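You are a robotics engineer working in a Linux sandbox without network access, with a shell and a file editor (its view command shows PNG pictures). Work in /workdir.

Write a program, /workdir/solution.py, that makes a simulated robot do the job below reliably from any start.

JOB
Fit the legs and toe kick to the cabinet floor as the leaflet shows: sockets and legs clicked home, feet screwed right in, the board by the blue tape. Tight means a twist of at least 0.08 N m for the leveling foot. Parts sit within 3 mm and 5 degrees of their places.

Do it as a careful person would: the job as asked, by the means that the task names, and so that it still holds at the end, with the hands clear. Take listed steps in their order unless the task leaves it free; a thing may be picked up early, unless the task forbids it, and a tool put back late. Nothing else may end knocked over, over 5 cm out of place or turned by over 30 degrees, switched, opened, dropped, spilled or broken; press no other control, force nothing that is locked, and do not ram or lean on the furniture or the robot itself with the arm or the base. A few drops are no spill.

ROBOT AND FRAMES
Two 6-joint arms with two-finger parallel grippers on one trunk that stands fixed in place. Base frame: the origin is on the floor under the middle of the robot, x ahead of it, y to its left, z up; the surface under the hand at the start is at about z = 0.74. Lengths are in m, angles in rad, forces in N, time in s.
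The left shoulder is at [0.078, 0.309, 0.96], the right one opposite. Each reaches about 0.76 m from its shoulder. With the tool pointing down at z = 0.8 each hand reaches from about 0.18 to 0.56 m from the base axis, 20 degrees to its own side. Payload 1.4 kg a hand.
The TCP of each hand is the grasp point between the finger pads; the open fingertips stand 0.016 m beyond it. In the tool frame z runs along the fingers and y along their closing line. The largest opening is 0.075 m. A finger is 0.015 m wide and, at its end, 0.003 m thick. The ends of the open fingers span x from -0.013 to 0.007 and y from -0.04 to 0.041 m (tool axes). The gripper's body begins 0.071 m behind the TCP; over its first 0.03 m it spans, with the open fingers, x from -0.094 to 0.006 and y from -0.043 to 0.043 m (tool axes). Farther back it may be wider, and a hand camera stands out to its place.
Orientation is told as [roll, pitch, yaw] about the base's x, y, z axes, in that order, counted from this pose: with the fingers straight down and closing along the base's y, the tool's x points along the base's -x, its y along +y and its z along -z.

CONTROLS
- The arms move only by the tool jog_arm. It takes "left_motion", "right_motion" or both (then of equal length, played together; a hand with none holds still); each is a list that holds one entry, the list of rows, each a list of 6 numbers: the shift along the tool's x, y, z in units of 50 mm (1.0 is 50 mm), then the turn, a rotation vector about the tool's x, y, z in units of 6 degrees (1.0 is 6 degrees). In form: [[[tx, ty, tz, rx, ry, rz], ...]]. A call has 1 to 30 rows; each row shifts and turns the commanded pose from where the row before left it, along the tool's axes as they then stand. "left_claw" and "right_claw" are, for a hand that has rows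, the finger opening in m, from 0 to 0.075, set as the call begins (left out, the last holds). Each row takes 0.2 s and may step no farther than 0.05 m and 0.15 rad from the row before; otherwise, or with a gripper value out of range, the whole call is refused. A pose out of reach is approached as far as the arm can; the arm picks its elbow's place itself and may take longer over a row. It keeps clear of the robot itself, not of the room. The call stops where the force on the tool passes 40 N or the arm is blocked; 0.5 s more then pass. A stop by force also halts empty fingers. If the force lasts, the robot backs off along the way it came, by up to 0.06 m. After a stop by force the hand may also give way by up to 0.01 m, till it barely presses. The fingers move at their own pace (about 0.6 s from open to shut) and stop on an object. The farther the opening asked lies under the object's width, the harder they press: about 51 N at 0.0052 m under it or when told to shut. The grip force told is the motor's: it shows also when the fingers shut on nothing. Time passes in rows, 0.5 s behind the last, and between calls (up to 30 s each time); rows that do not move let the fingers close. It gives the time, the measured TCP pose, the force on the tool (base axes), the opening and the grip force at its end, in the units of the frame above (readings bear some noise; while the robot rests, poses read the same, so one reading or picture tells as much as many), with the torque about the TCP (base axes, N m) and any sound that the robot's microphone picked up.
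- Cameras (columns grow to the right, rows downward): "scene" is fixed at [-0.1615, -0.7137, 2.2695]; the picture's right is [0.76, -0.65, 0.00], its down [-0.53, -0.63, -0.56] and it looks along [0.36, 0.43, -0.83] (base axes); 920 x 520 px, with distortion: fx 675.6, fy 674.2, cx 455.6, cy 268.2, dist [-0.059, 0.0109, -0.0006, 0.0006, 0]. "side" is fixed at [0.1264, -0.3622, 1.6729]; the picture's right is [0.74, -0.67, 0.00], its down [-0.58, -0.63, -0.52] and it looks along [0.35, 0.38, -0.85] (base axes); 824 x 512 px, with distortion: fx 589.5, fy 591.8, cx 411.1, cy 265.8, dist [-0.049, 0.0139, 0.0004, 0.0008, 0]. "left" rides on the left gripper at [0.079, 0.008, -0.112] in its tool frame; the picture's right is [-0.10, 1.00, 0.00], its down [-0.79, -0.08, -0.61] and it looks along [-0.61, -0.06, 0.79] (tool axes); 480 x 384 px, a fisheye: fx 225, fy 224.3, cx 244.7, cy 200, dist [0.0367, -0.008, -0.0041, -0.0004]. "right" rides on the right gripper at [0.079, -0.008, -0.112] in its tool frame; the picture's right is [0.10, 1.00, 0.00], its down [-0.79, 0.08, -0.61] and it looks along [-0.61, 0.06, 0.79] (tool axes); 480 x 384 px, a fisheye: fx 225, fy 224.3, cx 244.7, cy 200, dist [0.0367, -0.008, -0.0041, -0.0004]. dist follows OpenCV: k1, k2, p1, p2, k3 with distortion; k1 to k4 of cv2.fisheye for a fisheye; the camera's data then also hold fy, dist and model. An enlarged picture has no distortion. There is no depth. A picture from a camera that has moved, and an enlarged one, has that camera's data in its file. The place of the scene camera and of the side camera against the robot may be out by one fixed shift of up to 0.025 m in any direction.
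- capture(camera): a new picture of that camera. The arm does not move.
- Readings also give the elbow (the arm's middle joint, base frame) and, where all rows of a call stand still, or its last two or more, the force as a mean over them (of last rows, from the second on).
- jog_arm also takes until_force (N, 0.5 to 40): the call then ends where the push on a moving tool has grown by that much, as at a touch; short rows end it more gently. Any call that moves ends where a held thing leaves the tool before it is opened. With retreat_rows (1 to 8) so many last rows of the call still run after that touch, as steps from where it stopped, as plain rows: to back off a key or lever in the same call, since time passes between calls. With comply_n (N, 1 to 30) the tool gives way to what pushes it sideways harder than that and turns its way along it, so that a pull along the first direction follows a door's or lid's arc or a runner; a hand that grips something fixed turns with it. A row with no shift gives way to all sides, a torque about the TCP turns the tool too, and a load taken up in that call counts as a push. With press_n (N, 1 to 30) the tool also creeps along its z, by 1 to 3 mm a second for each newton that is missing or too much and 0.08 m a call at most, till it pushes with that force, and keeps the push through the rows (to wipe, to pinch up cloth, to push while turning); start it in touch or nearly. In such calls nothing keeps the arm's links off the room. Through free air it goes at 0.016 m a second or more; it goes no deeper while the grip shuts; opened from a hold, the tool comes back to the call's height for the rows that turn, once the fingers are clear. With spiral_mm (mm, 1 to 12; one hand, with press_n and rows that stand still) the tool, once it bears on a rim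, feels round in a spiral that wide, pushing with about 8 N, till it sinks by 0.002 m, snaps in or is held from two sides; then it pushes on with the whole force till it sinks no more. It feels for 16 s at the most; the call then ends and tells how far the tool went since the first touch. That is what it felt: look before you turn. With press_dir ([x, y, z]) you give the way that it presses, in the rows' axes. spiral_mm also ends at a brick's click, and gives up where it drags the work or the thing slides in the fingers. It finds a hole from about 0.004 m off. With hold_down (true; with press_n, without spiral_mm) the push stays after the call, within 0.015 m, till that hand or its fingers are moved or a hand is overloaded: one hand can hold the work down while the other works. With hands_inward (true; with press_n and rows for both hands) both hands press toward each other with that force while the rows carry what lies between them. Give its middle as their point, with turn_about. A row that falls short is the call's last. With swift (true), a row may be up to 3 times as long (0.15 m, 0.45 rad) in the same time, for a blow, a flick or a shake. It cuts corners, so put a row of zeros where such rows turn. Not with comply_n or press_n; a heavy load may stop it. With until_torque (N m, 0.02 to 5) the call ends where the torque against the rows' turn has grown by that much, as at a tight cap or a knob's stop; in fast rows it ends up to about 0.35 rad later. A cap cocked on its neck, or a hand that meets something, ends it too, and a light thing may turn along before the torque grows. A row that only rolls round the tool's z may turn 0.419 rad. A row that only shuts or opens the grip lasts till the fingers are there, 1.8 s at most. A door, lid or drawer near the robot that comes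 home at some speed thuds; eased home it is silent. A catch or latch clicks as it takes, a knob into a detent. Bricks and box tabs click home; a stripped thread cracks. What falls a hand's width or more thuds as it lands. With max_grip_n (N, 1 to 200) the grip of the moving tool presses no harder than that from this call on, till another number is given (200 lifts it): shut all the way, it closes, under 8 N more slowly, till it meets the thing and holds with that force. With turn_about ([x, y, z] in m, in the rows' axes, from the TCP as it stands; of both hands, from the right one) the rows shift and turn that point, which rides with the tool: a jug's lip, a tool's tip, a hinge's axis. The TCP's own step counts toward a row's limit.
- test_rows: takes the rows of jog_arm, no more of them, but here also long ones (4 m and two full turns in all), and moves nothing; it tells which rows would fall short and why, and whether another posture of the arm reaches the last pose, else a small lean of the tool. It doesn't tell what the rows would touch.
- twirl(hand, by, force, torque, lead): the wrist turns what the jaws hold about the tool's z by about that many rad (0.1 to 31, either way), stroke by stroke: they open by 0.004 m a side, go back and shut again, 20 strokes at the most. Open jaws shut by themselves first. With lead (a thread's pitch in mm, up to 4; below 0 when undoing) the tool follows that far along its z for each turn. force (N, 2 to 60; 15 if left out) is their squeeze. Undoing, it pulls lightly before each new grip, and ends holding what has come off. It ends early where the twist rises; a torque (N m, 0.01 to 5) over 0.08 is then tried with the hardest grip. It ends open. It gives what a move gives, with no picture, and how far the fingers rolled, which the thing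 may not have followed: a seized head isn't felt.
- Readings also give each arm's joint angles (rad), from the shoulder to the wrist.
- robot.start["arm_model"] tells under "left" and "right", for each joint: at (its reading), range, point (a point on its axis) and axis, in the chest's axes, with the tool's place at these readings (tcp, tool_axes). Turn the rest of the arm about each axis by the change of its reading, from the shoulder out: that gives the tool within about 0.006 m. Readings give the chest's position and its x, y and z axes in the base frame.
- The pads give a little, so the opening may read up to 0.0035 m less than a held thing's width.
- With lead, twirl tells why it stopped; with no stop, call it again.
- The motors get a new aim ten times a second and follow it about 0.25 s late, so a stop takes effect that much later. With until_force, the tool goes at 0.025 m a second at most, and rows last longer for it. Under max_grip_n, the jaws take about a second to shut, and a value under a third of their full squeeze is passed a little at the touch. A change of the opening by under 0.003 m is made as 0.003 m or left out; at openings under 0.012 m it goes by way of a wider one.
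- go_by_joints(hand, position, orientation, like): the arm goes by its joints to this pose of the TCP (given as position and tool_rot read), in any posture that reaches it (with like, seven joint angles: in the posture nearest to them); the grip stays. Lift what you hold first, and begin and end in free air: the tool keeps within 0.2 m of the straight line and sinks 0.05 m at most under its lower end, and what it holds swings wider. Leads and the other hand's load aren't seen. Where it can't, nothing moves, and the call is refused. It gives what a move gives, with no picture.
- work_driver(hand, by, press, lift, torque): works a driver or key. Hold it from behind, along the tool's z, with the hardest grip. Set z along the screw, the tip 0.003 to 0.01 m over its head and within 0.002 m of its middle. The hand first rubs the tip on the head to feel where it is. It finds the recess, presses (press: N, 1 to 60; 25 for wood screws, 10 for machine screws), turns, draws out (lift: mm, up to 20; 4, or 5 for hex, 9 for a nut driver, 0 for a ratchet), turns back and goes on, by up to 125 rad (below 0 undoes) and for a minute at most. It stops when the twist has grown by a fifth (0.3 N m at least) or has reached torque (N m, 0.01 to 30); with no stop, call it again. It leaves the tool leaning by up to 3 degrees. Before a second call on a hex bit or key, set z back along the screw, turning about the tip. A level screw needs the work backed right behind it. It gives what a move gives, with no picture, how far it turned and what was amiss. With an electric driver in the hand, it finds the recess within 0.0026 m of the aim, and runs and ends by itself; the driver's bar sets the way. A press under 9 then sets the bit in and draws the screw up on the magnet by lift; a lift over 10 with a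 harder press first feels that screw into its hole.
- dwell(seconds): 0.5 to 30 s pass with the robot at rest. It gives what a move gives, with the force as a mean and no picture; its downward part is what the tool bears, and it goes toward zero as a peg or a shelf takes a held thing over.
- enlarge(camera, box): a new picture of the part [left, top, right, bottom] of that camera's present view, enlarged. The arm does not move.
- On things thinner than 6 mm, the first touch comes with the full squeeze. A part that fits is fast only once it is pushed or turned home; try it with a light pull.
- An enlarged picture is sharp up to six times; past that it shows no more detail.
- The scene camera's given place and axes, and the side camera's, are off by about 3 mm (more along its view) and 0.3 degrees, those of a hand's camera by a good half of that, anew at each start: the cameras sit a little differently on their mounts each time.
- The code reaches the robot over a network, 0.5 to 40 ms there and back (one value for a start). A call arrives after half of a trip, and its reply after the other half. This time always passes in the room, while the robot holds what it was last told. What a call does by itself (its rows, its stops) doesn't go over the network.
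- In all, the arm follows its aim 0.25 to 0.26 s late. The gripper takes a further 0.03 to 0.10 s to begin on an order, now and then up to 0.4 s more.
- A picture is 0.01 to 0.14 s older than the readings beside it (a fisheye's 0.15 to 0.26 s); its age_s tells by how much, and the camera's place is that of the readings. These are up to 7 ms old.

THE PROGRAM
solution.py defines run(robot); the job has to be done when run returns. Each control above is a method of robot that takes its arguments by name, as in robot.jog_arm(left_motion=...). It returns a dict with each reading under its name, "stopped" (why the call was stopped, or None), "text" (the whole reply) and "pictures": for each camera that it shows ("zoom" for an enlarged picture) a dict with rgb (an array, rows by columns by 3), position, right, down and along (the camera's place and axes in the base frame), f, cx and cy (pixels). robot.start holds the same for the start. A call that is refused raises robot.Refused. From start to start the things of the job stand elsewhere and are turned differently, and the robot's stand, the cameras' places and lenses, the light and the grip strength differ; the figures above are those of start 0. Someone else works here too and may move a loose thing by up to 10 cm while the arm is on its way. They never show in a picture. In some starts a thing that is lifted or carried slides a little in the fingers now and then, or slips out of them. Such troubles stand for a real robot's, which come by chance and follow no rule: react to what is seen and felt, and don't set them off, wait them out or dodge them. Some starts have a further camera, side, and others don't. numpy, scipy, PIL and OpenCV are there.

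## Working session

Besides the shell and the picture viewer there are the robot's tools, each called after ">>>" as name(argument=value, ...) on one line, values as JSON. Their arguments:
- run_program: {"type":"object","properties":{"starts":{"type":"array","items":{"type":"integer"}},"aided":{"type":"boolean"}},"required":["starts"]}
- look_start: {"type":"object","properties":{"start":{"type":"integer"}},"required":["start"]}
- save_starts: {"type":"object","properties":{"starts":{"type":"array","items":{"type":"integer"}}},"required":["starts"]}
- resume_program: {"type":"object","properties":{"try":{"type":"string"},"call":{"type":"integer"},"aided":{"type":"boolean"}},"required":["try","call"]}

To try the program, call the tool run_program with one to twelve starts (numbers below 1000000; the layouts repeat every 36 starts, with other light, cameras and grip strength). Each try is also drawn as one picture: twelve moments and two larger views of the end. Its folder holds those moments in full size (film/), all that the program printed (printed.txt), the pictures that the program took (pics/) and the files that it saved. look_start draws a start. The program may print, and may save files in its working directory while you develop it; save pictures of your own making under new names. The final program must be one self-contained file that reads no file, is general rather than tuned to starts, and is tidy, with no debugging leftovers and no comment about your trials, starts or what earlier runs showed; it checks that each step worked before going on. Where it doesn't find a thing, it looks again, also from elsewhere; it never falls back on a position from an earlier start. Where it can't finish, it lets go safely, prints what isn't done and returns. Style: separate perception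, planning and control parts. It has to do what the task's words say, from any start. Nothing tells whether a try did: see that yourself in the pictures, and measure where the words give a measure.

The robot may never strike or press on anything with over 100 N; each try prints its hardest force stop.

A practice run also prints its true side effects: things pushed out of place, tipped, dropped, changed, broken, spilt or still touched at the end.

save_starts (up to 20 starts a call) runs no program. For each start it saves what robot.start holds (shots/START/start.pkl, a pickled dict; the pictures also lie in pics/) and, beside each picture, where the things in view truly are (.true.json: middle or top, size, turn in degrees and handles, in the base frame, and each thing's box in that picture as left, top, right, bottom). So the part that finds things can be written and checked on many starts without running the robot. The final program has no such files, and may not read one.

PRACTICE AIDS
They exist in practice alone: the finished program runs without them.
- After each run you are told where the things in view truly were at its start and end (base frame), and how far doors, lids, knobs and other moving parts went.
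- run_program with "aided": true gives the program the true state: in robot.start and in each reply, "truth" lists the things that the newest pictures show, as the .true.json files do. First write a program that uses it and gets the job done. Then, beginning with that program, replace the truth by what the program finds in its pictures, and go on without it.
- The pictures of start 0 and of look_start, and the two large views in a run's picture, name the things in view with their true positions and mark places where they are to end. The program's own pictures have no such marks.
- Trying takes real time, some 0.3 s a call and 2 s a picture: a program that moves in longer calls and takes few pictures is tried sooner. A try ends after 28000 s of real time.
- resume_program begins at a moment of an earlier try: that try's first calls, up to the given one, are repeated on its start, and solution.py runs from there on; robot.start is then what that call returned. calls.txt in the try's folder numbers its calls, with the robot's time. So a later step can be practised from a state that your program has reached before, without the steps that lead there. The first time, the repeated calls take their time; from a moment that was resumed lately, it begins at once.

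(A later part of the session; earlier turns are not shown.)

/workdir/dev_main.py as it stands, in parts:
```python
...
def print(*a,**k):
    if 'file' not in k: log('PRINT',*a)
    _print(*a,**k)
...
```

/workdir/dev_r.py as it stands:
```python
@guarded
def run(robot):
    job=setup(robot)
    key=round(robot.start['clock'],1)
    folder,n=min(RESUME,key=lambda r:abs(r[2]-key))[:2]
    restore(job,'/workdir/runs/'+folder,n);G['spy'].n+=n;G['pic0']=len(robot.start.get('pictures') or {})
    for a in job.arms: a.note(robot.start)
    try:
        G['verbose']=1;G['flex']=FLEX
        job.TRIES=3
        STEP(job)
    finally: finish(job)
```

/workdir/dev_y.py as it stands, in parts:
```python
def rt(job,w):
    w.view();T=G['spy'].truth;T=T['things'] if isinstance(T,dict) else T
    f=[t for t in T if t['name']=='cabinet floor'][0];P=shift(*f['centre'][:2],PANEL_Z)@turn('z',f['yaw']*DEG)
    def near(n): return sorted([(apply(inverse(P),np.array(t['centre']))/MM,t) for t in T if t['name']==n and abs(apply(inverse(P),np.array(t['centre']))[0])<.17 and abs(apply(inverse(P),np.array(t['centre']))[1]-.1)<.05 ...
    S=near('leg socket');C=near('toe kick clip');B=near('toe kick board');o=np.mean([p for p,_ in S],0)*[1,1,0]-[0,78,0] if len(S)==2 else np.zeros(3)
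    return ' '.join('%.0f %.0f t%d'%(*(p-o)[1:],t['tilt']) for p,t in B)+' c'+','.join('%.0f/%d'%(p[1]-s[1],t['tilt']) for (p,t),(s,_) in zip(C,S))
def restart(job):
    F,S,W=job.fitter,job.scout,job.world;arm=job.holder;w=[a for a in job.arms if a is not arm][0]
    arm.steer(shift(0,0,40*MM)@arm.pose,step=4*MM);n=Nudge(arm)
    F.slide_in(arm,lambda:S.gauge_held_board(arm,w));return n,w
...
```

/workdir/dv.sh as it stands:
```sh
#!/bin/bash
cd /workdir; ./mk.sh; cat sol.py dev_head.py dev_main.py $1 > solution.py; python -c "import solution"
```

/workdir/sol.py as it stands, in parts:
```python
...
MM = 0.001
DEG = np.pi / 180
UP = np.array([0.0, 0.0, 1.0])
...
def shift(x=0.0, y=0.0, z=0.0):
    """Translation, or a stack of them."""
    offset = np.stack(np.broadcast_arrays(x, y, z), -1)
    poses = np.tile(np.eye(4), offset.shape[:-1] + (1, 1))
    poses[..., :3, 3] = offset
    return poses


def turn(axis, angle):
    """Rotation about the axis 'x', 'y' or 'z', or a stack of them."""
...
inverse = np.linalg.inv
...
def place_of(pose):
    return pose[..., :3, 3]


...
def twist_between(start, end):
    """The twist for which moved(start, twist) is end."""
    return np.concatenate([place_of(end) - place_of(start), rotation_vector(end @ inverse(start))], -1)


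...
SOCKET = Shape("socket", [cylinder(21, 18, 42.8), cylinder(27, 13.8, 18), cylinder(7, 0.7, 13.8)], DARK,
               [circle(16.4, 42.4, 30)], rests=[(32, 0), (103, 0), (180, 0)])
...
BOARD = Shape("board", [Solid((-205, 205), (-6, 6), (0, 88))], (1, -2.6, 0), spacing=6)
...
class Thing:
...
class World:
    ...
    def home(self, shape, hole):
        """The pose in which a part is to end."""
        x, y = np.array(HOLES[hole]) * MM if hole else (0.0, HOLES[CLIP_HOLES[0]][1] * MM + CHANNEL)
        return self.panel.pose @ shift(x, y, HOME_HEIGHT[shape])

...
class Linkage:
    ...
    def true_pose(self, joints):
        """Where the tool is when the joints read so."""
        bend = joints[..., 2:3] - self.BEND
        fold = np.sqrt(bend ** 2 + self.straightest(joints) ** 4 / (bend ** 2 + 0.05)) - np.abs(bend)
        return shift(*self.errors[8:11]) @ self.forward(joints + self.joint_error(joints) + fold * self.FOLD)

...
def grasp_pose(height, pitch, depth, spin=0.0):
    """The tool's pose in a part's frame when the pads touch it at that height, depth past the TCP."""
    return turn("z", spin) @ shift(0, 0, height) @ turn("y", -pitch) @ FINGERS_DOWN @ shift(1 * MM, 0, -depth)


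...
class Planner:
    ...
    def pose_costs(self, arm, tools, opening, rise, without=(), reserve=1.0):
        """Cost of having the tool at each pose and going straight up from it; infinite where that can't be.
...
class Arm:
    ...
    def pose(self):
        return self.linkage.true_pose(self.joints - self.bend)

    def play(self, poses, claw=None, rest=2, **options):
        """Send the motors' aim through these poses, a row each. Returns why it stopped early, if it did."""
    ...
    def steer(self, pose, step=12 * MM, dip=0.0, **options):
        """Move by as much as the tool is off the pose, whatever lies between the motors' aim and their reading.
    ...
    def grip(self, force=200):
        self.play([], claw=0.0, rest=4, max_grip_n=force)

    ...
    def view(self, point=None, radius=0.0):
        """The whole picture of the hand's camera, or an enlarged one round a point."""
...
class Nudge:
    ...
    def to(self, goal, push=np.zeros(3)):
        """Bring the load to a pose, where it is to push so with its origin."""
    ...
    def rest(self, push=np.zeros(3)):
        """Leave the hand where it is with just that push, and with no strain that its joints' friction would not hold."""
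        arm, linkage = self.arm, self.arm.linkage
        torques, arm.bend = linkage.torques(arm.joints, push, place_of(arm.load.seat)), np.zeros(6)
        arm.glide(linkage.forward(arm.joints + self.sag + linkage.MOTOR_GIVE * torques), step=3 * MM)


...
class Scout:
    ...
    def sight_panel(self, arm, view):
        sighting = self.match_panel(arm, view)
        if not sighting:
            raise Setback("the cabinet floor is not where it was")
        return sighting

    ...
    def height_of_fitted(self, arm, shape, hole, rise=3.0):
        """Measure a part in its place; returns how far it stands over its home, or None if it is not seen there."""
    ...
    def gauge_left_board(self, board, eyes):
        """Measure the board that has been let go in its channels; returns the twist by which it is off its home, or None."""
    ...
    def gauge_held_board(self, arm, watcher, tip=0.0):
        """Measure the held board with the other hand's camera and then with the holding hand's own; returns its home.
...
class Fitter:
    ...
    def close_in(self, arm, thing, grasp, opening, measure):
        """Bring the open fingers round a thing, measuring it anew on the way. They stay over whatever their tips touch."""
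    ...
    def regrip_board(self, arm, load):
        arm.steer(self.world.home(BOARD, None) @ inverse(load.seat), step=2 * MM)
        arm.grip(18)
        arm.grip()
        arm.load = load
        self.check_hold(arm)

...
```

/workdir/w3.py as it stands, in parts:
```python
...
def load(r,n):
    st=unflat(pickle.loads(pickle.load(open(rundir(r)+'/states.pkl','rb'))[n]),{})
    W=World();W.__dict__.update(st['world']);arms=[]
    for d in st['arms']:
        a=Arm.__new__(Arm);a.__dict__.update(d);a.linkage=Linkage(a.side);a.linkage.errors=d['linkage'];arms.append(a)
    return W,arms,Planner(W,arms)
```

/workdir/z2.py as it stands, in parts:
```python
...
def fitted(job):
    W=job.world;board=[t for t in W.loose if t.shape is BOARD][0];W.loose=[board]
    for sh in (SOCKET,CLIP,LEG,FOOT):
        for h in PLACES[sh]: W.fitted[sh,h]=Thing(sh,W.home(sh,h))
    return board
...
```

```bash
cd /workdir; cat > dev_x.py <<'EOF'
RESUME=[('039_start11',108,167.6)]
FLEX=False
def STEP(job):
    G['verbose']=0;F,S,W,P=job.fitter,job.scout,job.world,job.planner
    hole='left tape-side';sock=W.fitted[SOCKET,hole];arm=job.arms[0];sock.pose=W.home(SOCKET,hole)
    spins=np.arange(0,360,5)*DEG
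    costs=np.array([P.pose_costs(arm,sock.pose@grasp_pose(33*MM,p*DEG,6*MM,spins),55*MM,12*MM,[sock]) for p in(0,10,20)])
    tot=sum(np.roll(costs,-k,1) for k in range(10));i,j=np.unravel_index(tot.argmin(),tot.shape);print(i,j,tot.min())
    g=grasp_pose(33*MM,10*i*DEG,6*MM,spins[j])
    F.close_in(arm,sock,g,52*MM,lambda again:S.height_of_fitted(arm,SOCKET,hole))
    for a in np.arange(0,46,3):
        S.sight_panel(arm,arm.view());home=W.home(SOCKET,hole)
        T=G['spy'].truth;T=T['things'] if isinstance(T,dict) else T
        t=min([t for t in T if t['name']=='leg socket'],key=lambda t:np.linalg.norm(t['centre']-place_of(home)));f=[t for t in T if t['name']=='cabinet floor'][0]
        for _ in range(2): arm.steer(home@turn('z',a*DEG)@g,step=3*MM)
        out=[]
        for force in (12,200):
            arm.grip(force);y=(inverse(home)@arm.pose)[:3,1];out+=['%.1f'%(arm.width/MM)]
        print(a,'closing %.1f'%((np.arctan2(y[1],y[0])/DEG-(t['yaw']-f['yaw']))%30),t['yaw'],*out)
        arm.play([],claw=52*MM,rest=3)
EOF
cat dev_f.py dev_x.py dev_r.py > dev_y.py; ./dv.sh dev_y.py
```

```text
(no output)
```

>>> resume_program(try="039_start11", call=108, aided=true)

```text
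start 11: the program ran to its end; ended at 308 s after 104 calls; force stops 0; side effects: none; picture: runs/042_start11/film.png
truly, at the start (base frame, m): cabinet floor middle [0.38, 0.276, 0.749], turned -89.0 degrees; toe kick clip middle [0.33, -0.102, 0.755], turned -80.0 degrees; toe kick clip middle [0.447, -0.115, 0.755], turned -105.0 degrees; toe kick board middle [0.567, 0.281, 0.784], turned -90.0 degrees; leg socket middle [0.273, 0.538, 0.763], turned -90.0 degrees; cabinet leg middle [0.249, 0.644, 0.756], turned -5.0 degrees; leveling foot middle [0.445, -0.206, 0.759], turned -47.0 degrees; leg socket middle [0.358, 0.538, 0.763], turned -90.0 degrees; cabinet leg middle [0.367, 0.622, 0.756], turned 22.0 degrees; leveling foot middle [0.638, 0.022, 0.759], turned -5.0 degrees; leg socket middle [0.443, 0.538, 0.763], turned -90.0 degrees; cabinet leg middle [0.479, 0.603, 0.756], turned 115.0 degrees; leveling foot middle [0.229, -0.004, 0.759], turned 121.0 degrees; leg socket middle [0.528, 0.538, 0.763], turned -90.0 degrees; cabinet leg middle [0.597, 0.616, 0.756], turned -76.0 degrees; leveling foot middle [0.61, -0.122, 0.759], turned -61.0 degrees
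truly, at the end (base frame, m): cabinet floor middle [0.38, 0.276, 0.749], turned -89.0 degrees; toe kick clip middle [0.33, -0.102, 0.755], turned -80.0 degrees; toe kick clip middle [0.447, -0.115, 0.755], turned -105.0 degrees; toe kick board middle [0.567, 0.281, 0.784], turned -90.0 degrees; leg socket middle [0.273, 0.538, 0.763], turned -90.0 degrees; cabinet leg middle [0.249, 0.644, 0.756], turned -5.0 degrees; leveling foot middle [0.445, -0.206, 0.759], turned -47.0 degrees; leg socket middle [0.455, 0.432, 0.767], turned -102.0 degrees; cabinet leg middle [0.367, 0.622, 0.756], turned 22.0 degrees; leveling foot middle [0.638, 0.022, 0.759], turned -5.0 degrees; leg socket middle [0.443, 0.538, 0.763], turned -90.0 degrees; cabinet leg middle [0.479, 0.603, 0.756], turned 115.0 degrees; leveling foot middle [0.229, -0.004, 0.759], turned 121.0 degrees; leg socket middle [0.528, 0.538, 0.763], turned -90.0 degrees; cabinet leg middle [0.597, 0.616, 0.756], turned -76.0 degrees; leveling foot middle [0.61, -0.122, 0.759], turned -61.0 degrees
0 17 1.1685540037371807
0 closing 8.9 -103.0 41.1 40.5
3 closing 12.2 -103.0 40.5 40.1
6 closing 15.0 -103.0 40.5 39.8
9 closing 17.9 -103.0 40.5 40.1
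12 closing 21.2 -103.0 40.8 40.5
15 closing 24.3 -103.0 41.1 40.8
18 closing 27.1 -103.0 41.5 40.8
21 closing 0.4 -103.0 41.5 40.8
24 closing 3.1 -103.0 41.5 40.8
27 closing 6.2 -103.0 41.5 40.8
30 closing 9.2 -103.0 41.1 40.5
33 closing 12.2 -103.0 40.5 40.1
36 closing 15.1 -103.0 40.5 39.8
39 closing 18.5 -103.0 40.5 40.1
42 closing 20.1 -102.0 40.8 40.5
45 closing 23.0 -102.0 41.1 40.5
t 308 n 212 fitted 1
```

```bash
cd /workdir; cat >> dev_f.py <<'EOF'
def funnel2(job,n,w,tests):
    F,S,W=job.fitter,job.scout,job.world;arm=n.arm;load=arm.load;L=arm.linkage
    print('friction',(n.friction/DEG).round(2),(n.friction/L.MOTOR_GIVE).round(2),'sag',(n.sag/DEG).round(2));sag=n.sag.copy()
    for k,(tilt,pull,push,last,gap,way) in enumerate(tests):
        if k: F.regrip_board(arm,load)
        n.sag=sag.copy()
        arm.steer(shift(0,0,3*MM)@arm.pose,step=2*MM);home=S.gauge_held_board(arm,w);out=home[:3,1]
        def at(): t=twist_between(np.eye(4),inverse(home)@arm.linkage.true_pose(arm.joints)@load.seat);return '(%.1f %.1f r%.1f)'%(t[1]/MM,t[2]/MM,t[3]/DEG)
        def seen():
            b=Thing(BOARD,home);hold,arm.load=arm.load,None;m=S.gauge_left_board(b,[w,arm]);arm.load=hold
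            return 'None' if m is None else '<%.1f r%.1f>'%(m[1]/MM,m[3]/DEG)
        g=lambda y,z:home@shift(0,y*MM,z*MM)@turn('x',-tilt*DEG)
        n.to(g(0,2.5));n.to(g(1.6,2.5),pull*out);s=[str((tilt,pull,push,last,gap,way)),at()]
        n.to(g(1.6,1),pull*out);n.to(g(1.6,-1),pull*out-push*UP);s+=[at(),rt(job,w)]
        n.rest(last*out-3*UP);s+=['| rest',at(),rt(job,w)]
        arm.play([],claw=gap*MM,rest=5);s+=['| ajar',at(),rt(job,w),seen()]
        if way:
            p0=arm.pose
            for _ in range(4):
                left=way*MM-(place_of(arm.pose)-place_of(p0))@out
                if left>.4*MM: arm.steer(shift(*left*out)@arm.pose,step=.3*MM)
            s+=['| laid',at(),rt(job,w)]
            arm.play([],claw=38*MM,rest=12);s+=['| OPEN',rt(job,w),seen()]
        print(*s)
EOF
cat > dev_x.py <<'EOF'
RESUME=[('039_start11',253,370.0)]
FLEX=False
def STEP(job): G['verbose']=0;funnel2(job,*restart(job),[(-1.5,2.5,6,0,17,3),(-1.5,2.5,6,1,17,3),(-2.5,3,6,0,18,3),(-2.5,3,6,1,18,3),(0,2.5,6,0,38,0),(0,2.5,6,1,38,0),(1,2.5,6,0,38,0),(1,2.5,6,1,38,0)])
EOF
cat dev_f.py dev_x.py dev_r.py > dev_y.py; ./dv.sh dev_y.py
```

```text
(no output)
```

>>> resume_program(try="039_start11", call=253, aided=true)

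```text
start 11: the program ran to its end; ended at 581 s after 187 calls; force stops 0; side effects: none; picture: runs/043_start11/film.png
truly, at the start (base frame, m): cabinet floor middle [0.38, 0.276, 0.749], turned -89.0 degrees; toe kick clip middle [0.33, -0.102, 0.755], turned -80.0 degrees; toe kick clip middle [0.447, -0.115, 0.755], turned -105.0 degrees; toe kick board middle [0.567, 0.281, 0.784], turned -90.0 degrees; leg socket middle [0.273, 0.538, 0.763], turned -90.0 degrees; cabinet leg middle [0.249, 0.644, 0.756], turned -5.0 degrees; leveling foot middle [0.445, -0.206, 0.759], turned -47.0 degrees; leg socket middle [0.358, 0.538, 0.763], turned -90.0 degrees; cabinet leg middle [0.367, 0.622, 0.756], turned 22.0 degrees; leveling foot middle [0.638, 0.022, 0.759], turned -5.0 degrees; leg socket middle [0.443, 0.538, 0.763], turned -90.0 degrees; cabinet leg middle [0.479, 0.603, 0.756], turned 115.0 degrees; leveling foot middle [0.229, -0.004, 0.759], turned 121.0 degrees; leg socket middle [0.528, 0.538, 0.763], turned -90.0 degrees; cabinet leg middle [0.597, 0.616, 0.756], turned -76.0 degrees; leveling foot middle [0.61, -0.122, 0.759], turned -61.0 degrees
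truly, at the end (base frame, m): cabinet floor middle [0.38, 0.276, 0.749], turned -89.0 degrees; toe kick clip middle [0.468, 0.432, 0.778], turned -89.0 degrees; toe kick clip middle [0.474, 0.122, 0.778], turned -89.0 degrees; toe kick board middle [0.499, 0.278, 0.81], turned -89.0 degrees; leg socket middle [0.462, 0.122, 0.767], turned -165.0 degrees; cabinet leg middle [0.249, 0.644, 0.756], turned -5.0 degrees; leveling foot middle [0.445, -0.206, 0.759], turned -47.0 degrees; leg socket middle [0.456, 0.432, 0.767], turned -103.0 degrees; cabinet leg middle [0.367, 0.622, 0.756], turned 22.0 degrees; leveling foot middle [0.638, 0.022, 0.759], turned -5.0 degrees; leg socket middle [0.443, 0.538, 0.763], turned -90.0 degrees; cabinet leg middle [0.479, 0.603, 0.756], turned 115.0 degrees; leveling foot middle [0.229, -0.004, 0.759], turned 121.0 degrees; leg socket middle [0.528, 0.538, 0.763], turned -90.0 degrees; cabinet leg middle [0.597, 0.616, 0.756], turned -76.0 degrees; leveling foot middle [0.61, -0.122, 0.759], turned -61.0 degrees
friction [0.08 0.26 0.23 0.28 0.39 0.46] [0.57 1.6  1.44 0.06 0.09 0.1 ] sag [ 0.02  0.26 -0.03  1.64 -0.24 -0.47]
(-1.5, 2.5, 6, 0, 17, 3) (3.8 2.2 r1.6) (3.3 -0.8 r1.6) 116 53 t1 c12/0,12/1 | rest (2.4 -0.1 r1.1) 116 53 t0 c12/0,12/1 | ajar (4.1 -1.5 r1.5) 118 52 t3 c11/4,12/5 <2.4 r-3.1> | laid (8.6 -0.2 r1.8) 119 52 t5 c11/4,12/5 | OPEN 119 52 t5 c11/4,12/5 <3.8 r-4.8>
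(-1.5, 2.5, 6, 1, 17, 3) (4.0 4.0 r1.7) (3.0 -2.1 r1.3) 116 53 t1 c12/1,12/1 | rest (2.8 -1.0 r1.1) 116 53 t0 c12/1,12/1 | ajar (10.3 -1.7 r2.3) 120 52 t5 c12/5,12/5 <4.2 r-5.0> | laid (13.9 -1.4 r2.3) 121 52 t9 c12/4,12/5 | OPEN 121 52 t9 c12/4,12/5 <5.8 r-8.1>
(-2.5, 3, 6, 0, 18, 3) (4.0 4.6 r2.7) (3.0 -2.0 r2.3) 116 53 t1 c12/1,12/1 | rest (2.3 -0.9 r1.8) 116 53 t1 c12/1,12/2 | ajar (4.6 -2.5 r2.4) 118 52 t3 c12/4,12/5 <2.4 r-2.7> | laid (8.4 -2.7 r2.5) 119 52 t5 c12/4,12/5 | OPEN 119 52 t5 c12/4,12/5 <3.9 r-4.6>
(-2.5, 3, 6, 1, 18, 3) (3.9 3.4 r2.5) (3.4 -1.2 r2.5) 116 53 t2 c12/1,12/1 | rest (2.9 -0.7 r2.1) 116 53 t1 c12/1,12/1 | ajar (10.6 -0.0 r3.4) 119 52 t5 c12/5,12/5 <4.0 r-4.7> | laid (13.9 -1.3 r3.3) 121 52 t8 c12/4,12/5 | OPEN 119 52 t5 c12/4,12/5 <3.4 r-4.8>
(0, 2.5, 6, 0, 38, 0) (3.8 3.8 r0.1) (3.2 -1.4 r0.1) 117 53 t1 c12/1,12/1 | rest (2.3 -1.2 r-0.4) 117 53 t1 c12/1,12/1 | ajar (3.2 -1.2 r-0.2) 118 52 t2 c12/2,12/2 <2.1 r-1.7>
(0, 2.5, 6, 1, 38, 0) (3.6 0.1 r0.2) (2.9 -1.0 r0.0) 117 53 t1 c12/1,12/1 | rest (2.7 -0.8 r-0.2) 117 53 t1 c12/1,12/1 | ajar (2.6 -0.2 r-0.3) 118 52 t2 c12/2,12/2 <2.2 r-1.8>
(1, 2.5, 6, 0, 38, 0) (2.8 3.4 r-1.2) (1.9 -2.1 r-1.4) 118 52 t2 c12/2,12/2 | rest (1.4 -1.2 r-1.8) 118 52 t2 c12/2,12/2 | ajar (3.2 -1.9 r-1.5) 118 52 t2 c12/2,12/2 <2.9 r-2.6>
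(1, 2.5, 6, 1, 38, 0) (3.6 3.9 r-1.0) (2.6 -2.1 r-1.1) 118 52 t2 c12/2,12/2 | rest (2.6 -1.1 r-1.6) 118 52 t2 c12/2,12/2 | ajar (2.4 -0.7 r-1.8) 118 52 t3 c12/3,12/3 <3.0 r-2.2>
t 580 n 440 fitted 12
```

```bash
cd /workdir; for s in 10 5 15 27 23 0 18; do echo == $s; awk '/CHECKPOINT board/{p=1} p' runs/039_start$s/log.txt | grep -v " see \|CHECKP\|N d \|N wig" | cut -c1-170 | awk '/TRIAL/{exit} {print}' | head -${N:-16}; done
```

```text
== 10
 235  370.1 find_board
 239  384.5     find_board > [-26.3 220.1 -18.1][0.2 -0.0 4.4] T:board[-28.2 219.4 26.0] t0 y5
 239  384.5 take_board right board@[671.5 18.9 783.9]/0 c10.8 lean40 al40 final
 247  402.4     close_in > [-0.8 -0.5 -1.5][-0.2 0.6 -0.1]
 248  405.6     grip > w 20.3
 254  417.4       ! 6 (right hand): the held thing left the tool; the commanded  | None 
 256  422.0     grip > w 0.0
 256  422.0 PRINT Setback: the board slipped out of the hand.
 256  422.0 back_off left
 258  423.5 back_off right
 260  425.2 check_panel
 264  438.0     check_panel > [448.7 10.6 758.8]-94.8
 264  438.0 find_board
 266  440.0     find_board > [-33.6 237.5 -17.7][0.1 -0.0 9.9] T:board[-31.6 223.1 40.0] t4 y7
 266  440.0 take_board right board@[689.6 24.6 784.3]/0 c14.5 lean40 al40 final
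 271  455.4       ! 3 (right hand): the force on the tool changed by as much as  | None 
== 5
 238  377.3 find_board
 242  391.2     find_board > [-1.6 218.7 -18.2][0.2 0.0 0.4] T:board[-1.0 218.0 26.0] t0 y0
 242  391.2 take_board left board@[669.4 117.8 783.8]/0 c6.3 lean20 al20 final
 246  398.6     close_in > [-0.7 0.3 -0.6][-0.1 0.3 0.2]
 247  401.6     grip > w 17.3
 257  418.1     grip > w 11.6
 257  418.1 insert_board left
 263  430.9     post_watcher > [396.1 1.7 327.0]
 266  430.9     gauge_held_board > [-4.2 6.4 41.6][7.0 1.5 0.3] F[ 1. -0. -2.] T:board[-4.0 120.0 88.0] t7 y0
 270  434.1     gauge_held_board > [-1.9 2.5 32.0][1.8 -0.5 -0.2] F[ 0. -0. -2.] T:board[-1.0 117.0 82.0] t2 y-1
 274  436.4     gauge_held_board > [-0.0 0.0 31.6][0.9 -0.6 -0.2] F[ 1.  0. -2.] T:board[-1.0 116.0 81.0] t1 y-1
 276  441.2       ! 8 (left hand): the force on the tool changed by as much as w | None 
 307  487.4     gauge_held_board > [-3.8 0.2 1.2][-2.1 0.4 0.5] F[ 7. -1. -3.] T:board[-2.0 117.0 54.0] t3 y0
== 15
 228  337.6 find_board
 232  350.6     find_board > [14.6 199.9 -18.3][0.1 0.0 1.3] T:board[15.5 199.3 26.0] t0 y1
 232  350.6 take_board left board@[672.5 167.3 783.7]/0 c15.4 lean20 al20 final
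 236  357.8     close_in > [-1.2 0.7 0.2][0.3 0.1 -0.0]
 237  361.4     grip > w 19.0
 247  378.0     grip > w 11.7
 247  378.0 insert_board left
 253  392.2     post_watcher > [397.7 5.0 326.9]
 256  392.2     gauge_held_board > [-2.2 15.7 55.3][14.4 -0.7 -0.7] F[ 4.  1. -2.] T:board[-9.2 124.9 93.0] t18 y2
 260  396.9     gauge_held_board > [5.1 10.9 39.3][6.4 -0.8 0.1] F[ 4.  1. -0.] T:board[-1.2 124.0 79.0] t11 y2
 264  399.5     gauge_held_board > [6.5 6.8 30.5][6.6 2.0 0.3] F[5. 1. 0.] T:board[-3.1 122.0 74.0] t10 y3
 268  402.1     gauge_held_board > [-7.0 3.5 28.5][5.2 2.1 1.0] F[ 3.  1. -0.] T:board[-17.1 119.7 73.0] t9 y3
 269  404.1       ! 4 (left hand): the force on the tool changed by as much as w | None 
 272  404.1     gauge_held_board > [-8.7 5.8 28.0][5.4 2.3 1.6] F[-1. -0. -2.] T:board[-18.1 119.7 72.0] t9 y3
 276  406.8     gauge_held_board > [-5.6 4.5 26.8][5.1 1.6 1.1] F[ 4.  0. -2.] T:board[-16.1 120.7 72.0] t8 y3
 280  409.3     gauge_held_board > [-0.1 5.8 32.0][5.7 0.9 0.7] F[ 4. -0. -2.] T:board[-12.1 120.8 79.0] t7 y2
== 27
 225  353.3 find_board
 229  368.9     find_board > [11.4 236.6 -18.0][0.1 0.0 -0.6] T:board[12.1 236.8 26.0] t0 y-1
 229  368.9 take_board left board@[698.1 7.8 784.0]/0 c16.2 lean40 al40 final
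 237  379.2     close_in > [0.6 0.9 0.9][0.1 0.1 0.1]
 238  383.2       ! 3 (left hand): the held thing left the tool; the commanded p | None 
 238  383.2     grip > w 11.6
 246  394.7     grip > w 11.3
 248  400.1     post_watcher > [394.8 2.0 327.8]
 251  400.1     gauge_held_board > [10.7 164.3 11.8][32.5 -0.2 -1.3] F[ 4. -1. -3.] T:board[11.5 255.8 59.0] t32 y-1
 251  400.1 insert_board left
 258  419.9     post_watcher > [395.9 3.5 327.3]
 261  419.9     gauge_held_board > [-1.2 14.7 57.5][12.2 1.0 0.2] F[-4.  0. -3.] T:board[0.1 121.0 108.0] t12 y0
 265  424.5     gauge_held_board > [-2.3 0.0 31.0][1.8 1.3 -0.3] F[ 6. -1. -2.] T:board[-1.0 114.0 82.0] t2 y-1
 269  426.8     gauge_held_board > [-0.0 -2.6 32.0][2.7 -0.1 -0.3] F[ 5. -1. -2.] T:board[-0.1 111.0 82.0] t3 y-1
 273  429.1     gauge_held_board > [-0.3 0.3 35.4][2.6 -0.1 0.2] F[-1.  0. -3.] T:board[1.0 114.0 86.0] t3 y0
 277  431.3     gauge_held_board > [-0.3 -2.3 28.5][2.2 -0.0 -0.1] F[ 4. -1. -2.] T:board[-0.0 112.0 79.0] t3 y0
== 23
 248  391.2 find_board
 252  405.6     find_board > [-10.1 250.9 -17.9][0.1 -0.0 4.4] T:board[-12.9 250.8 26.0] t0 y5
 252  405.6 take_board left board@[696.6 147.6 784.1]/0 c12.6 lean20 al20 final
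 256  412.7     close_in > [1.4 -0.3 -1.0][-0.2 0.2 0.0]
 257  415.7       ! 1 (left hand): the held thing left the tool; the commanded p | None 
 257  415.7     grip > w 11.8
 265  427.0     grip > w 11.8
 265  427.0 insert_board left
 271  440.5     post_watcher > [395.2 1.4 326.1]
 274  440.5     gauge_held_board > [-5.7 13.9 54.4][10.2 1.7 0.3] F[-2. -0. -3.] T:board[-4.8 124.1 104.0] t10 y1
 278  444.5     gauge_held_board > [-1.5 2.4 32.4][3.0 0.3 -0.2] F[ 2. -0. -2.] T:board[-1.1 116.3 84.0] t2 y0
 282  447.1     gauge_held_board > [0.7 -0.1 32.0][2.4 -0.3 -0.3] F[ 1.  0. -2.] T:board[1.0 114.5 83.0] t2 y0
 286  449.6     gauge_held_board > [1.1 -1.8 32.5][2.0 -0.3 -0.0] F[ 3. -0. -2.] T:board[1.1 113.5 83.0] t1 y0
 297  462.1     gauge_held_board > [-0.1 2.3 1.6][1.9 0.1 0.0] F[-3.  0. -4.] T:board[-0.2 117.4 55.0] t1 y0
== 0
 255  378.2 find_board
 259  390.7     find_board > [-28.2 219.9 -18.1][0.2 0.0 1.5] T:board[-29.7 219.1 26.0] t0 y2
 259  390.7 take_board left board@[668.7 139.3 783.9]/0 c9.1 lean20 al20 final
 265  399.8     close_in > [-0.0 -0.4 0.8][-0.0 0.1 -0.0]
 266  402.8     grip > w 18.7
 275  417.1     grip > w 11.8
 275  417.1 insert_board left
 281  430.2     post_watcher > [396.8 2.6 326.0]
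 284  430.2     gauge_held_board > [-3.2 13.3 53.6][11.5 3.1 0.1] F[-1. -0. -2.] T:board[-6.4 124.9 97.0] t11 y1
 288  435.0     gauge_held_board > [-5.3 3.1 27.4][1.3 0.6 -0.2] F[ 0. -0. -1.] T:board[-5.1 117.9 77.0] t1 y0
 292  437.8     gauge_held_board > [-2.3 -0.8 28.8][1.5 -0.1 -0.4] F[ 2. -0. -2.] T:board[-4.0 114.9 79.0] t1 y0
 296  440.5     gauge_held_board > [1.2 -2.2 27.9][1.1 -0.4 -0.1] F[ 6. -0. -2.] T:board[0.1 113.1 79.0] t1 y0
 300  443.3     gauge_held_board > [0.8 -0.5 32.8][1.5 -0.2 -0.0] F[ 4. -0. -3.] T:board[-0.0 115.1 84.0] t1 y0
 311  455.5     gauge_held_board > [1.4 1.9 5.6][1.6 0.2 0.0] F[-4.  1. -3.] T:board[0.9 117.1 58.0] t1 y0
== 18
 231  370.2 find_board
 235  382.6     find_board > [-10.4 201.7 -18.1][0.1 0.0 -1.3] T:board[-11.5 201.2 26.0] t0 y-1
 235  382.6 take_board left board@[669.5 117.6 783.9]/0 c8.4 lean20 al20 final
 243  393.2     close_in > [0.7 -0.2 -1.4][-0.1 -0.0 0.1]
 244  396.5     grip > w 18.7
 257  417.4     grip > w 11.5
 259  422.5     post_watcher > [395.5 0.4 326.4]
 262  422.5     gauge_held_board > [-26.0 130.3 50.8][28.1 9.3 5.6] F[ 5. -0. -2.] T:board[-19.0 227.4 95.0] t29 y8
 262  422.5 insert_board left
 269  441.7     post_watcher > [396.0 2.7 326.8]
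 272  441.7     gauge_held_board > [-3.9 19.9 52.5][9.7 1.2 0.3] F[-2. -1. -3.] T:board[-2.8 128.1 103.0] t9 y1
 276  446.1     gauge_held_board > [0.1 0.2 30.7][0.4 0.0 0.0] F[ 6.  0. -3.] T:board[0.0 116.0 83.0] t0 y0
 287  458.0     gauge_held_board > [0.4 1.8 7.0][0.4 0.1 -0.1] F[-7.  0. -3.] T:board[0.0 117.0 60.0] t0 y0
```

```bash
cd /workdir; cat x30.py | head -20; python x30.py 039_start10 247 256; python x30.py 039_start28 262 275;  python x30.py 039_start18 243 257; python x30.py 039_start0 265 275
```

```text
import pickle,sys
from sol import *
np.set_printoptions(precision=1,suppress=True,linewidth=200)
r,a,b=sys.argv[1],int(sys.argv[2]),int(sys.argv[3])
for n,side,aim,k,rep,fn in pickle.load(open('runs/%s/calls.pkl'%r,'rb')):
    if a<=n<=b:
        print(n,side,fn,np.array(rep[side+'_position'])/MM,np.array(rep[side+'_tool_rot'])/DEG,'F',np.array(rep[side+'_force']),'T',np.array(rep[side+'_wrist_torque'])*10,'w%.1f'%(rep[side+'_width']/MM),'q',np.array(rep[side+'_joint angles'])[[0,1,3,4,5,6]]/DEG,str(rep.get('stopped') or '')[15:50],rep.get('heard') or '')
248 right grip [659.7 -11.5 827.9] [-37.8 -35.4 115.2] F [2.  0.1 6.1] T [-1.3  6.2  0.4] w20.3 q [ 21.7  68.7  44.4  24.7  60.3 -69.4]  
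249 right glide [660.7 -12.9 827.1] [-36.9 -35.4 114.5] F [-2.7 -1.   8.7] T [-1.4  5.5  0.4] w19.9 q [ 21.6  69.8  42.   26.7  60.4 -69.3]  
250 right glide [660.2 -11.9 828. ] [-37.4 -35.3 114.8] F [-7.  -4.3  4.4] T [ 1.4  5.9 -0.4] w19.9 q [ 21.7  69.3  42.9  25.9  60.5 -69.4]  
251 right glide [662.3 -14.5 831. ] [-37.2 -33.9 114.3] F [3.1 0.8 0.4] T [ 0.4  7.6 -0.7] w19.9 q [ 21.8  69.5  41.5  27.5  61.9 -70. ]  
252 right glide [661.6 -14.4 837.3] [-37.  -33.5 114.7] F [-2.6  0.  -4. ] T [-0.2  5.1 -0.5] w18.3 q [ 21.8  69.3  40.3  29.4  62.  -70.7]  
253 right glide [660.2 -14.  847.5] [-38.  -34.1 116. ] F [ 4.4  3.5 -2.9] T [-2.2  5.   0.8] w16.8 q [ 21.6  67.5  42.   28.8  60.9 -71. ]  
254 right glide [688.4  -7.3 885.9] [-48.5 -30.6 121.7] F [-1.8 -1.3 -0.6] T [0.4 0.9 0.2] w0.0 q [ 21.7  67.5  38.7  23.9  62.5 -72.9] 6 (right hand): the held thing left 
255 right glide [662.6 -10.9 866.4] [-40.6 -33.9 117.2] F [0.6 0.6 0.9] T [ 0.2 -0.6  0.6] w0.0 q [ 21.9  65.1  43.7  27.2  61.2 -70.6]  
256 right grip [662.7 -11.1 866.6] [-40.6 -33.9 117.2] F [1.5 0.2 0.3] T [ 0.1 -0.6  0.3] w0.0 q [ 21.8  65.1  43.7  27.2  61.2 -70.6]  
262 left steer [670.  126.9 825.3] [-29.6  19.4  82.7] F [-0.1  0.3 -0.1] T [0.4 0.2 0. ] w59.5 q [  7.8  65.8  51.1  31.8  73.5 100.4]  
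264 left steer [669.1 126.8 823.2] [-29.3  19.4  82.8] F [0.5 0.2 0.9] T [0.5 0.  0.2] w59.5 q [  7.8  66.   51.1  31.9  73.4 100.4]  
266 left grip [663.  124.1 820.7] [-27.5  21.1  83.2] F [2.4 0.3 3.5] T [ 1.8  5.9 -1. ] w19.8 q [  7.8  66.1  51.4  33.1  71.9 101. ]  
267 left glide [663.4 124.  821.1] [-27.6  20.8  83.3] F [2.2 0.5 3.5] T [-0.5  7.4 -1.1] w19.8 q [  7.9  66.1  51.3  33.1  72.2 101. ]  
268 left glide [664.6 127.3 822.7] [-27.   19.2  84. ] F [-6.7 -0.7 -3. ] T [-2.2  6.4  0.7] w19.6 q [  7.9  66.4  49.6  35.2  73.9 100.7]  
269 left glide [665.1 127.5 824.2] [-27.8  18.7  83.9] F [-3.5 -2.3 -7. ] T [-2.4  6.4  0.9] w19.6 q [  8.   65.5  51.1  33.9  74.4 100.7]  
270 left glide [663.6 131.  835.2] [-27.2  18.6  83.1] F [-0.2 -2.  -4. ] T [-0.5  5.4  2.1] w18.1 q [ 7.6 65.3 48.6 37.4 73.8 99.4]  
271 left glide [663.3 130.1 840.4] [-27.5  18.4  83.3] F [-5.8 -0.2 -6.2] T [-0.6  5.2  2.5] w17.7 q [ 7.8 64.4 49.2 37.5 74.2 99.7]  
272 left glide [670.4 129.2 852.5] [-28.5  19.2  84. ] F [-10.7   1.1  -5.2] T [-1.2  5.8  2.6] w17.9 q [  7.7  64.5  46.9  38.2  74.  101. ]  
273 left glide [668.4 127.2 855.6] [-29.7  19.3  83.4] F [ 2.7  1.2 -5.9] T [-0.7  6.   2.8] w17.7 q [  7.9  62.7  50.4  35.5  73.9 101. ]  
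274 left glide [691.8 120.8 895.7] [-40.4  19.4  77.8] F [ 1.1  0.4 -0.1] T [ 0.   0.1 -0.2] w0.0 q [ 7.8 60.8 50.3 27.8 72.4 99.4] 3 (left hand): the held thing left  
275 left grip [691.8 120.8 895.8] [-40.4  19.4  77.8] F [ 1.7  0.1 -0.5] T [0.1 0.  0. ] w0.0 q [ 7.8 60.8 50.3 27.8 72.4 99.4]  
244 left grip [658.6 152.7 830.1] [-27.2  21.7  79.6] F [-1.1  0.6  0.9] T [ 0.6  6.3 -1.4] w18.7 q [ 4.2 66.3 48.5 38.3 67.9 94.4]  
245 left glide [659.3 153.1 830.6] [-26.9  21.5  79.8] F [ 4.7 -0.1  1.3] T [-0.3  8.  -0.8] w18.4 q [ 4.2 66.7 47.6 39.1 68.2 94.4]  
246 left glide [659.9 154.3 832.4] [-27.1  20.5  79.9] F [ 5.5  0.3 -1.9] T [-1.8  8.9  0.2] w18.6 q [ 4.3 66.2 47.9 39.  69.1 94.3]  
247 left glide [660.4 155.8 836.5] [-27.2  19.1  79.5] F [ 7.8 -2.4 -6. ] T [2.  8.1 1.1] w18.1 q [ 4.4 66.  46.8 40.5 70.2 93.3]  
248 left glide [658.5 154.1 848.9] [-27.8  20.4  78.4] F [ 4.7 -1.9 -4. ] T [1.  6.5 1.2] w16.9 q [ 4.2 64.9 46.6 41.5 68.5 92.9]  
249 left glide [657.8 152.9 856.1] [-27.4  20.7  78.3] F [-11.2   0.   -4.3] T [-0.7  4.9  1.3] w16.3 q [ 4.2 65.  44.9 43.5 68.2 92.9]  
250 left glide [661.9 152.4 862.5] [-28.6  20.6  77.9] F [ 3.  -0.5 -0.3] T [ 1.6  7.8 -1.6] w16.8 q [ 4.2 65.  43.9 43.4 68.1 92.9]  
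251 left glide [659.2 152.3 865. ] [-29.2  20.3  77.8] F [-7.5 -3.  -7.1] T [ 1.1  6.4 -2.9] w16.6 q [ 4.4 63.  47.4 41.3 68.5 93. ]  
252 left glide [656.2 149.2 877.1] [-29.9  20.2  77.1] F [ 0.6 -2.6 -7.6] T [ 2.   5.6 -4.5] w16.1 q [ 4.6 61.  48.7 41.3 68.4 92.8]  
253 left glide [654.4 152.  885.1] [-30.   20.1  77.2] F [ 2.6 -1.6 -3.9] T [ 1.5  5.9 -6.5] w15.8 q [ 4.4 59.7 49.5 41.8 68.5 92.7]  
254 left glide [650.8 155.1 887.2] [-29.1  19.7  78.6] F [ 2.9 -1.2 -4.3] T [ 2.3  5.7 -6.7] w15.0 q [ 4.3 58.2 51.3 42.  69.4 93.4]  
255 left glide [648.1 155.6 892.4] [-29.6  19.6  78.6] F [-0.5 -0.2 -4.9] T [ 3.   5.4 -6.9] w14.9 q [ 4.4 56.6 53.3 41.1 69.5 93.6]  
256 left glide [664.2 157.  915.1] [-34.   20.8  80.8] F [ 5.8  0.9 -1.5] T [ 0.7  1.  -1.1] w11.8 q [ 4.2 54.6 54.6 36.4 70.  97.7]  
257 left grip [663.9 156.8 915.6] [-33.9  20.9  81. ] F [ 4.7 -0.2 -2.5] T [ 0.4  1.4 -0.8] w11.5 q [ 4.3 54.4 54.7 36.4 70.  97.9]  
266 left grip [660.4 144.4 825.5] [-26.4  21.5  81.3] F [-3.1  0.6  2.1] T [ 1.2  5.  -1.1] w18.7 q [ 5.3 67.1 47.8 38.2 69.3 96.7]  
267 left glide [660.6 143.3 825.7] [-25.8  21.2  81.3] F [1.8 0.3 4.1] T [ 0.3  6.4 -0.3] w18.5 q [ 5.4 67.8 46.  39.8 69.5 96.6]  
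268 left glide [661.4 145.3 826.8] [-26.3  20.9  81.4] F [ 0.6  0.1 -0.7] T [-2.1  6.4  0. ] w18.5 q [ 5.3 67.3 47.  38.9 69.8 96.5]  
269 left glide [661.4 145.3 829. ] [-26.4  19.3  81.7] F [ 8.2 -4.2 -5.7] T [-2.2  6.9  0.4] w18.5 q [ 5.7 66.5 47.3 39.1 71.6 96.4]  
270 left glide [660.4 148.4 838.2] [-25.8  19.1  81.2] F [-1.8 -2.6 -7.5] T [-1.7  5.3  1.6] w16.8 q [ 5.4 66.7 44.6 42.6 71.3 95.3]  
271 left glide [660.  149.5 843.9] [-25.6  19.3  81.3] F [-2.7 -0.7 -7.5] T [-1.5  4.3  2.2] w16.4 q [ 5.2 66.4 43.8 43.9 71.1 95.3]  
272 left glide [659.5 147.3 856.4] [-25.9  20.2  81.3] F [ 2.2  0.6 -2.7] T [1.6 6.1 2.2] w15.8 q [ 5.3 65.3 43.5 44.8 70.4 95.9]  
273 left glide [659.7 146.1 858.6] [-26.8  20.3  80.9] F [ 2.   0.7 -2.8] T [0.8 6.2 2.4] w15.8 q [ 5.3 64.5 45.1 43.3 70.2 95.9]  
274 left glide [680.4 142.7 887.5] [-35.6  19.5  77.2] F [-2.2 -0.1 -2.6] T [-0.1  0.9  0.3] w11.8 q [ 5.4 62.2 46.6 35.9 69.8 95.3]  
275 left grip [679.8 142.2 887.4] [-35.5  19.5  77.2] F [ 3.8 -0.9 -2.5] T [0.4 1.4 0.2] w11.8 q [ 5.5 62.1 46.8 35.9 69.9 95.4]  
```

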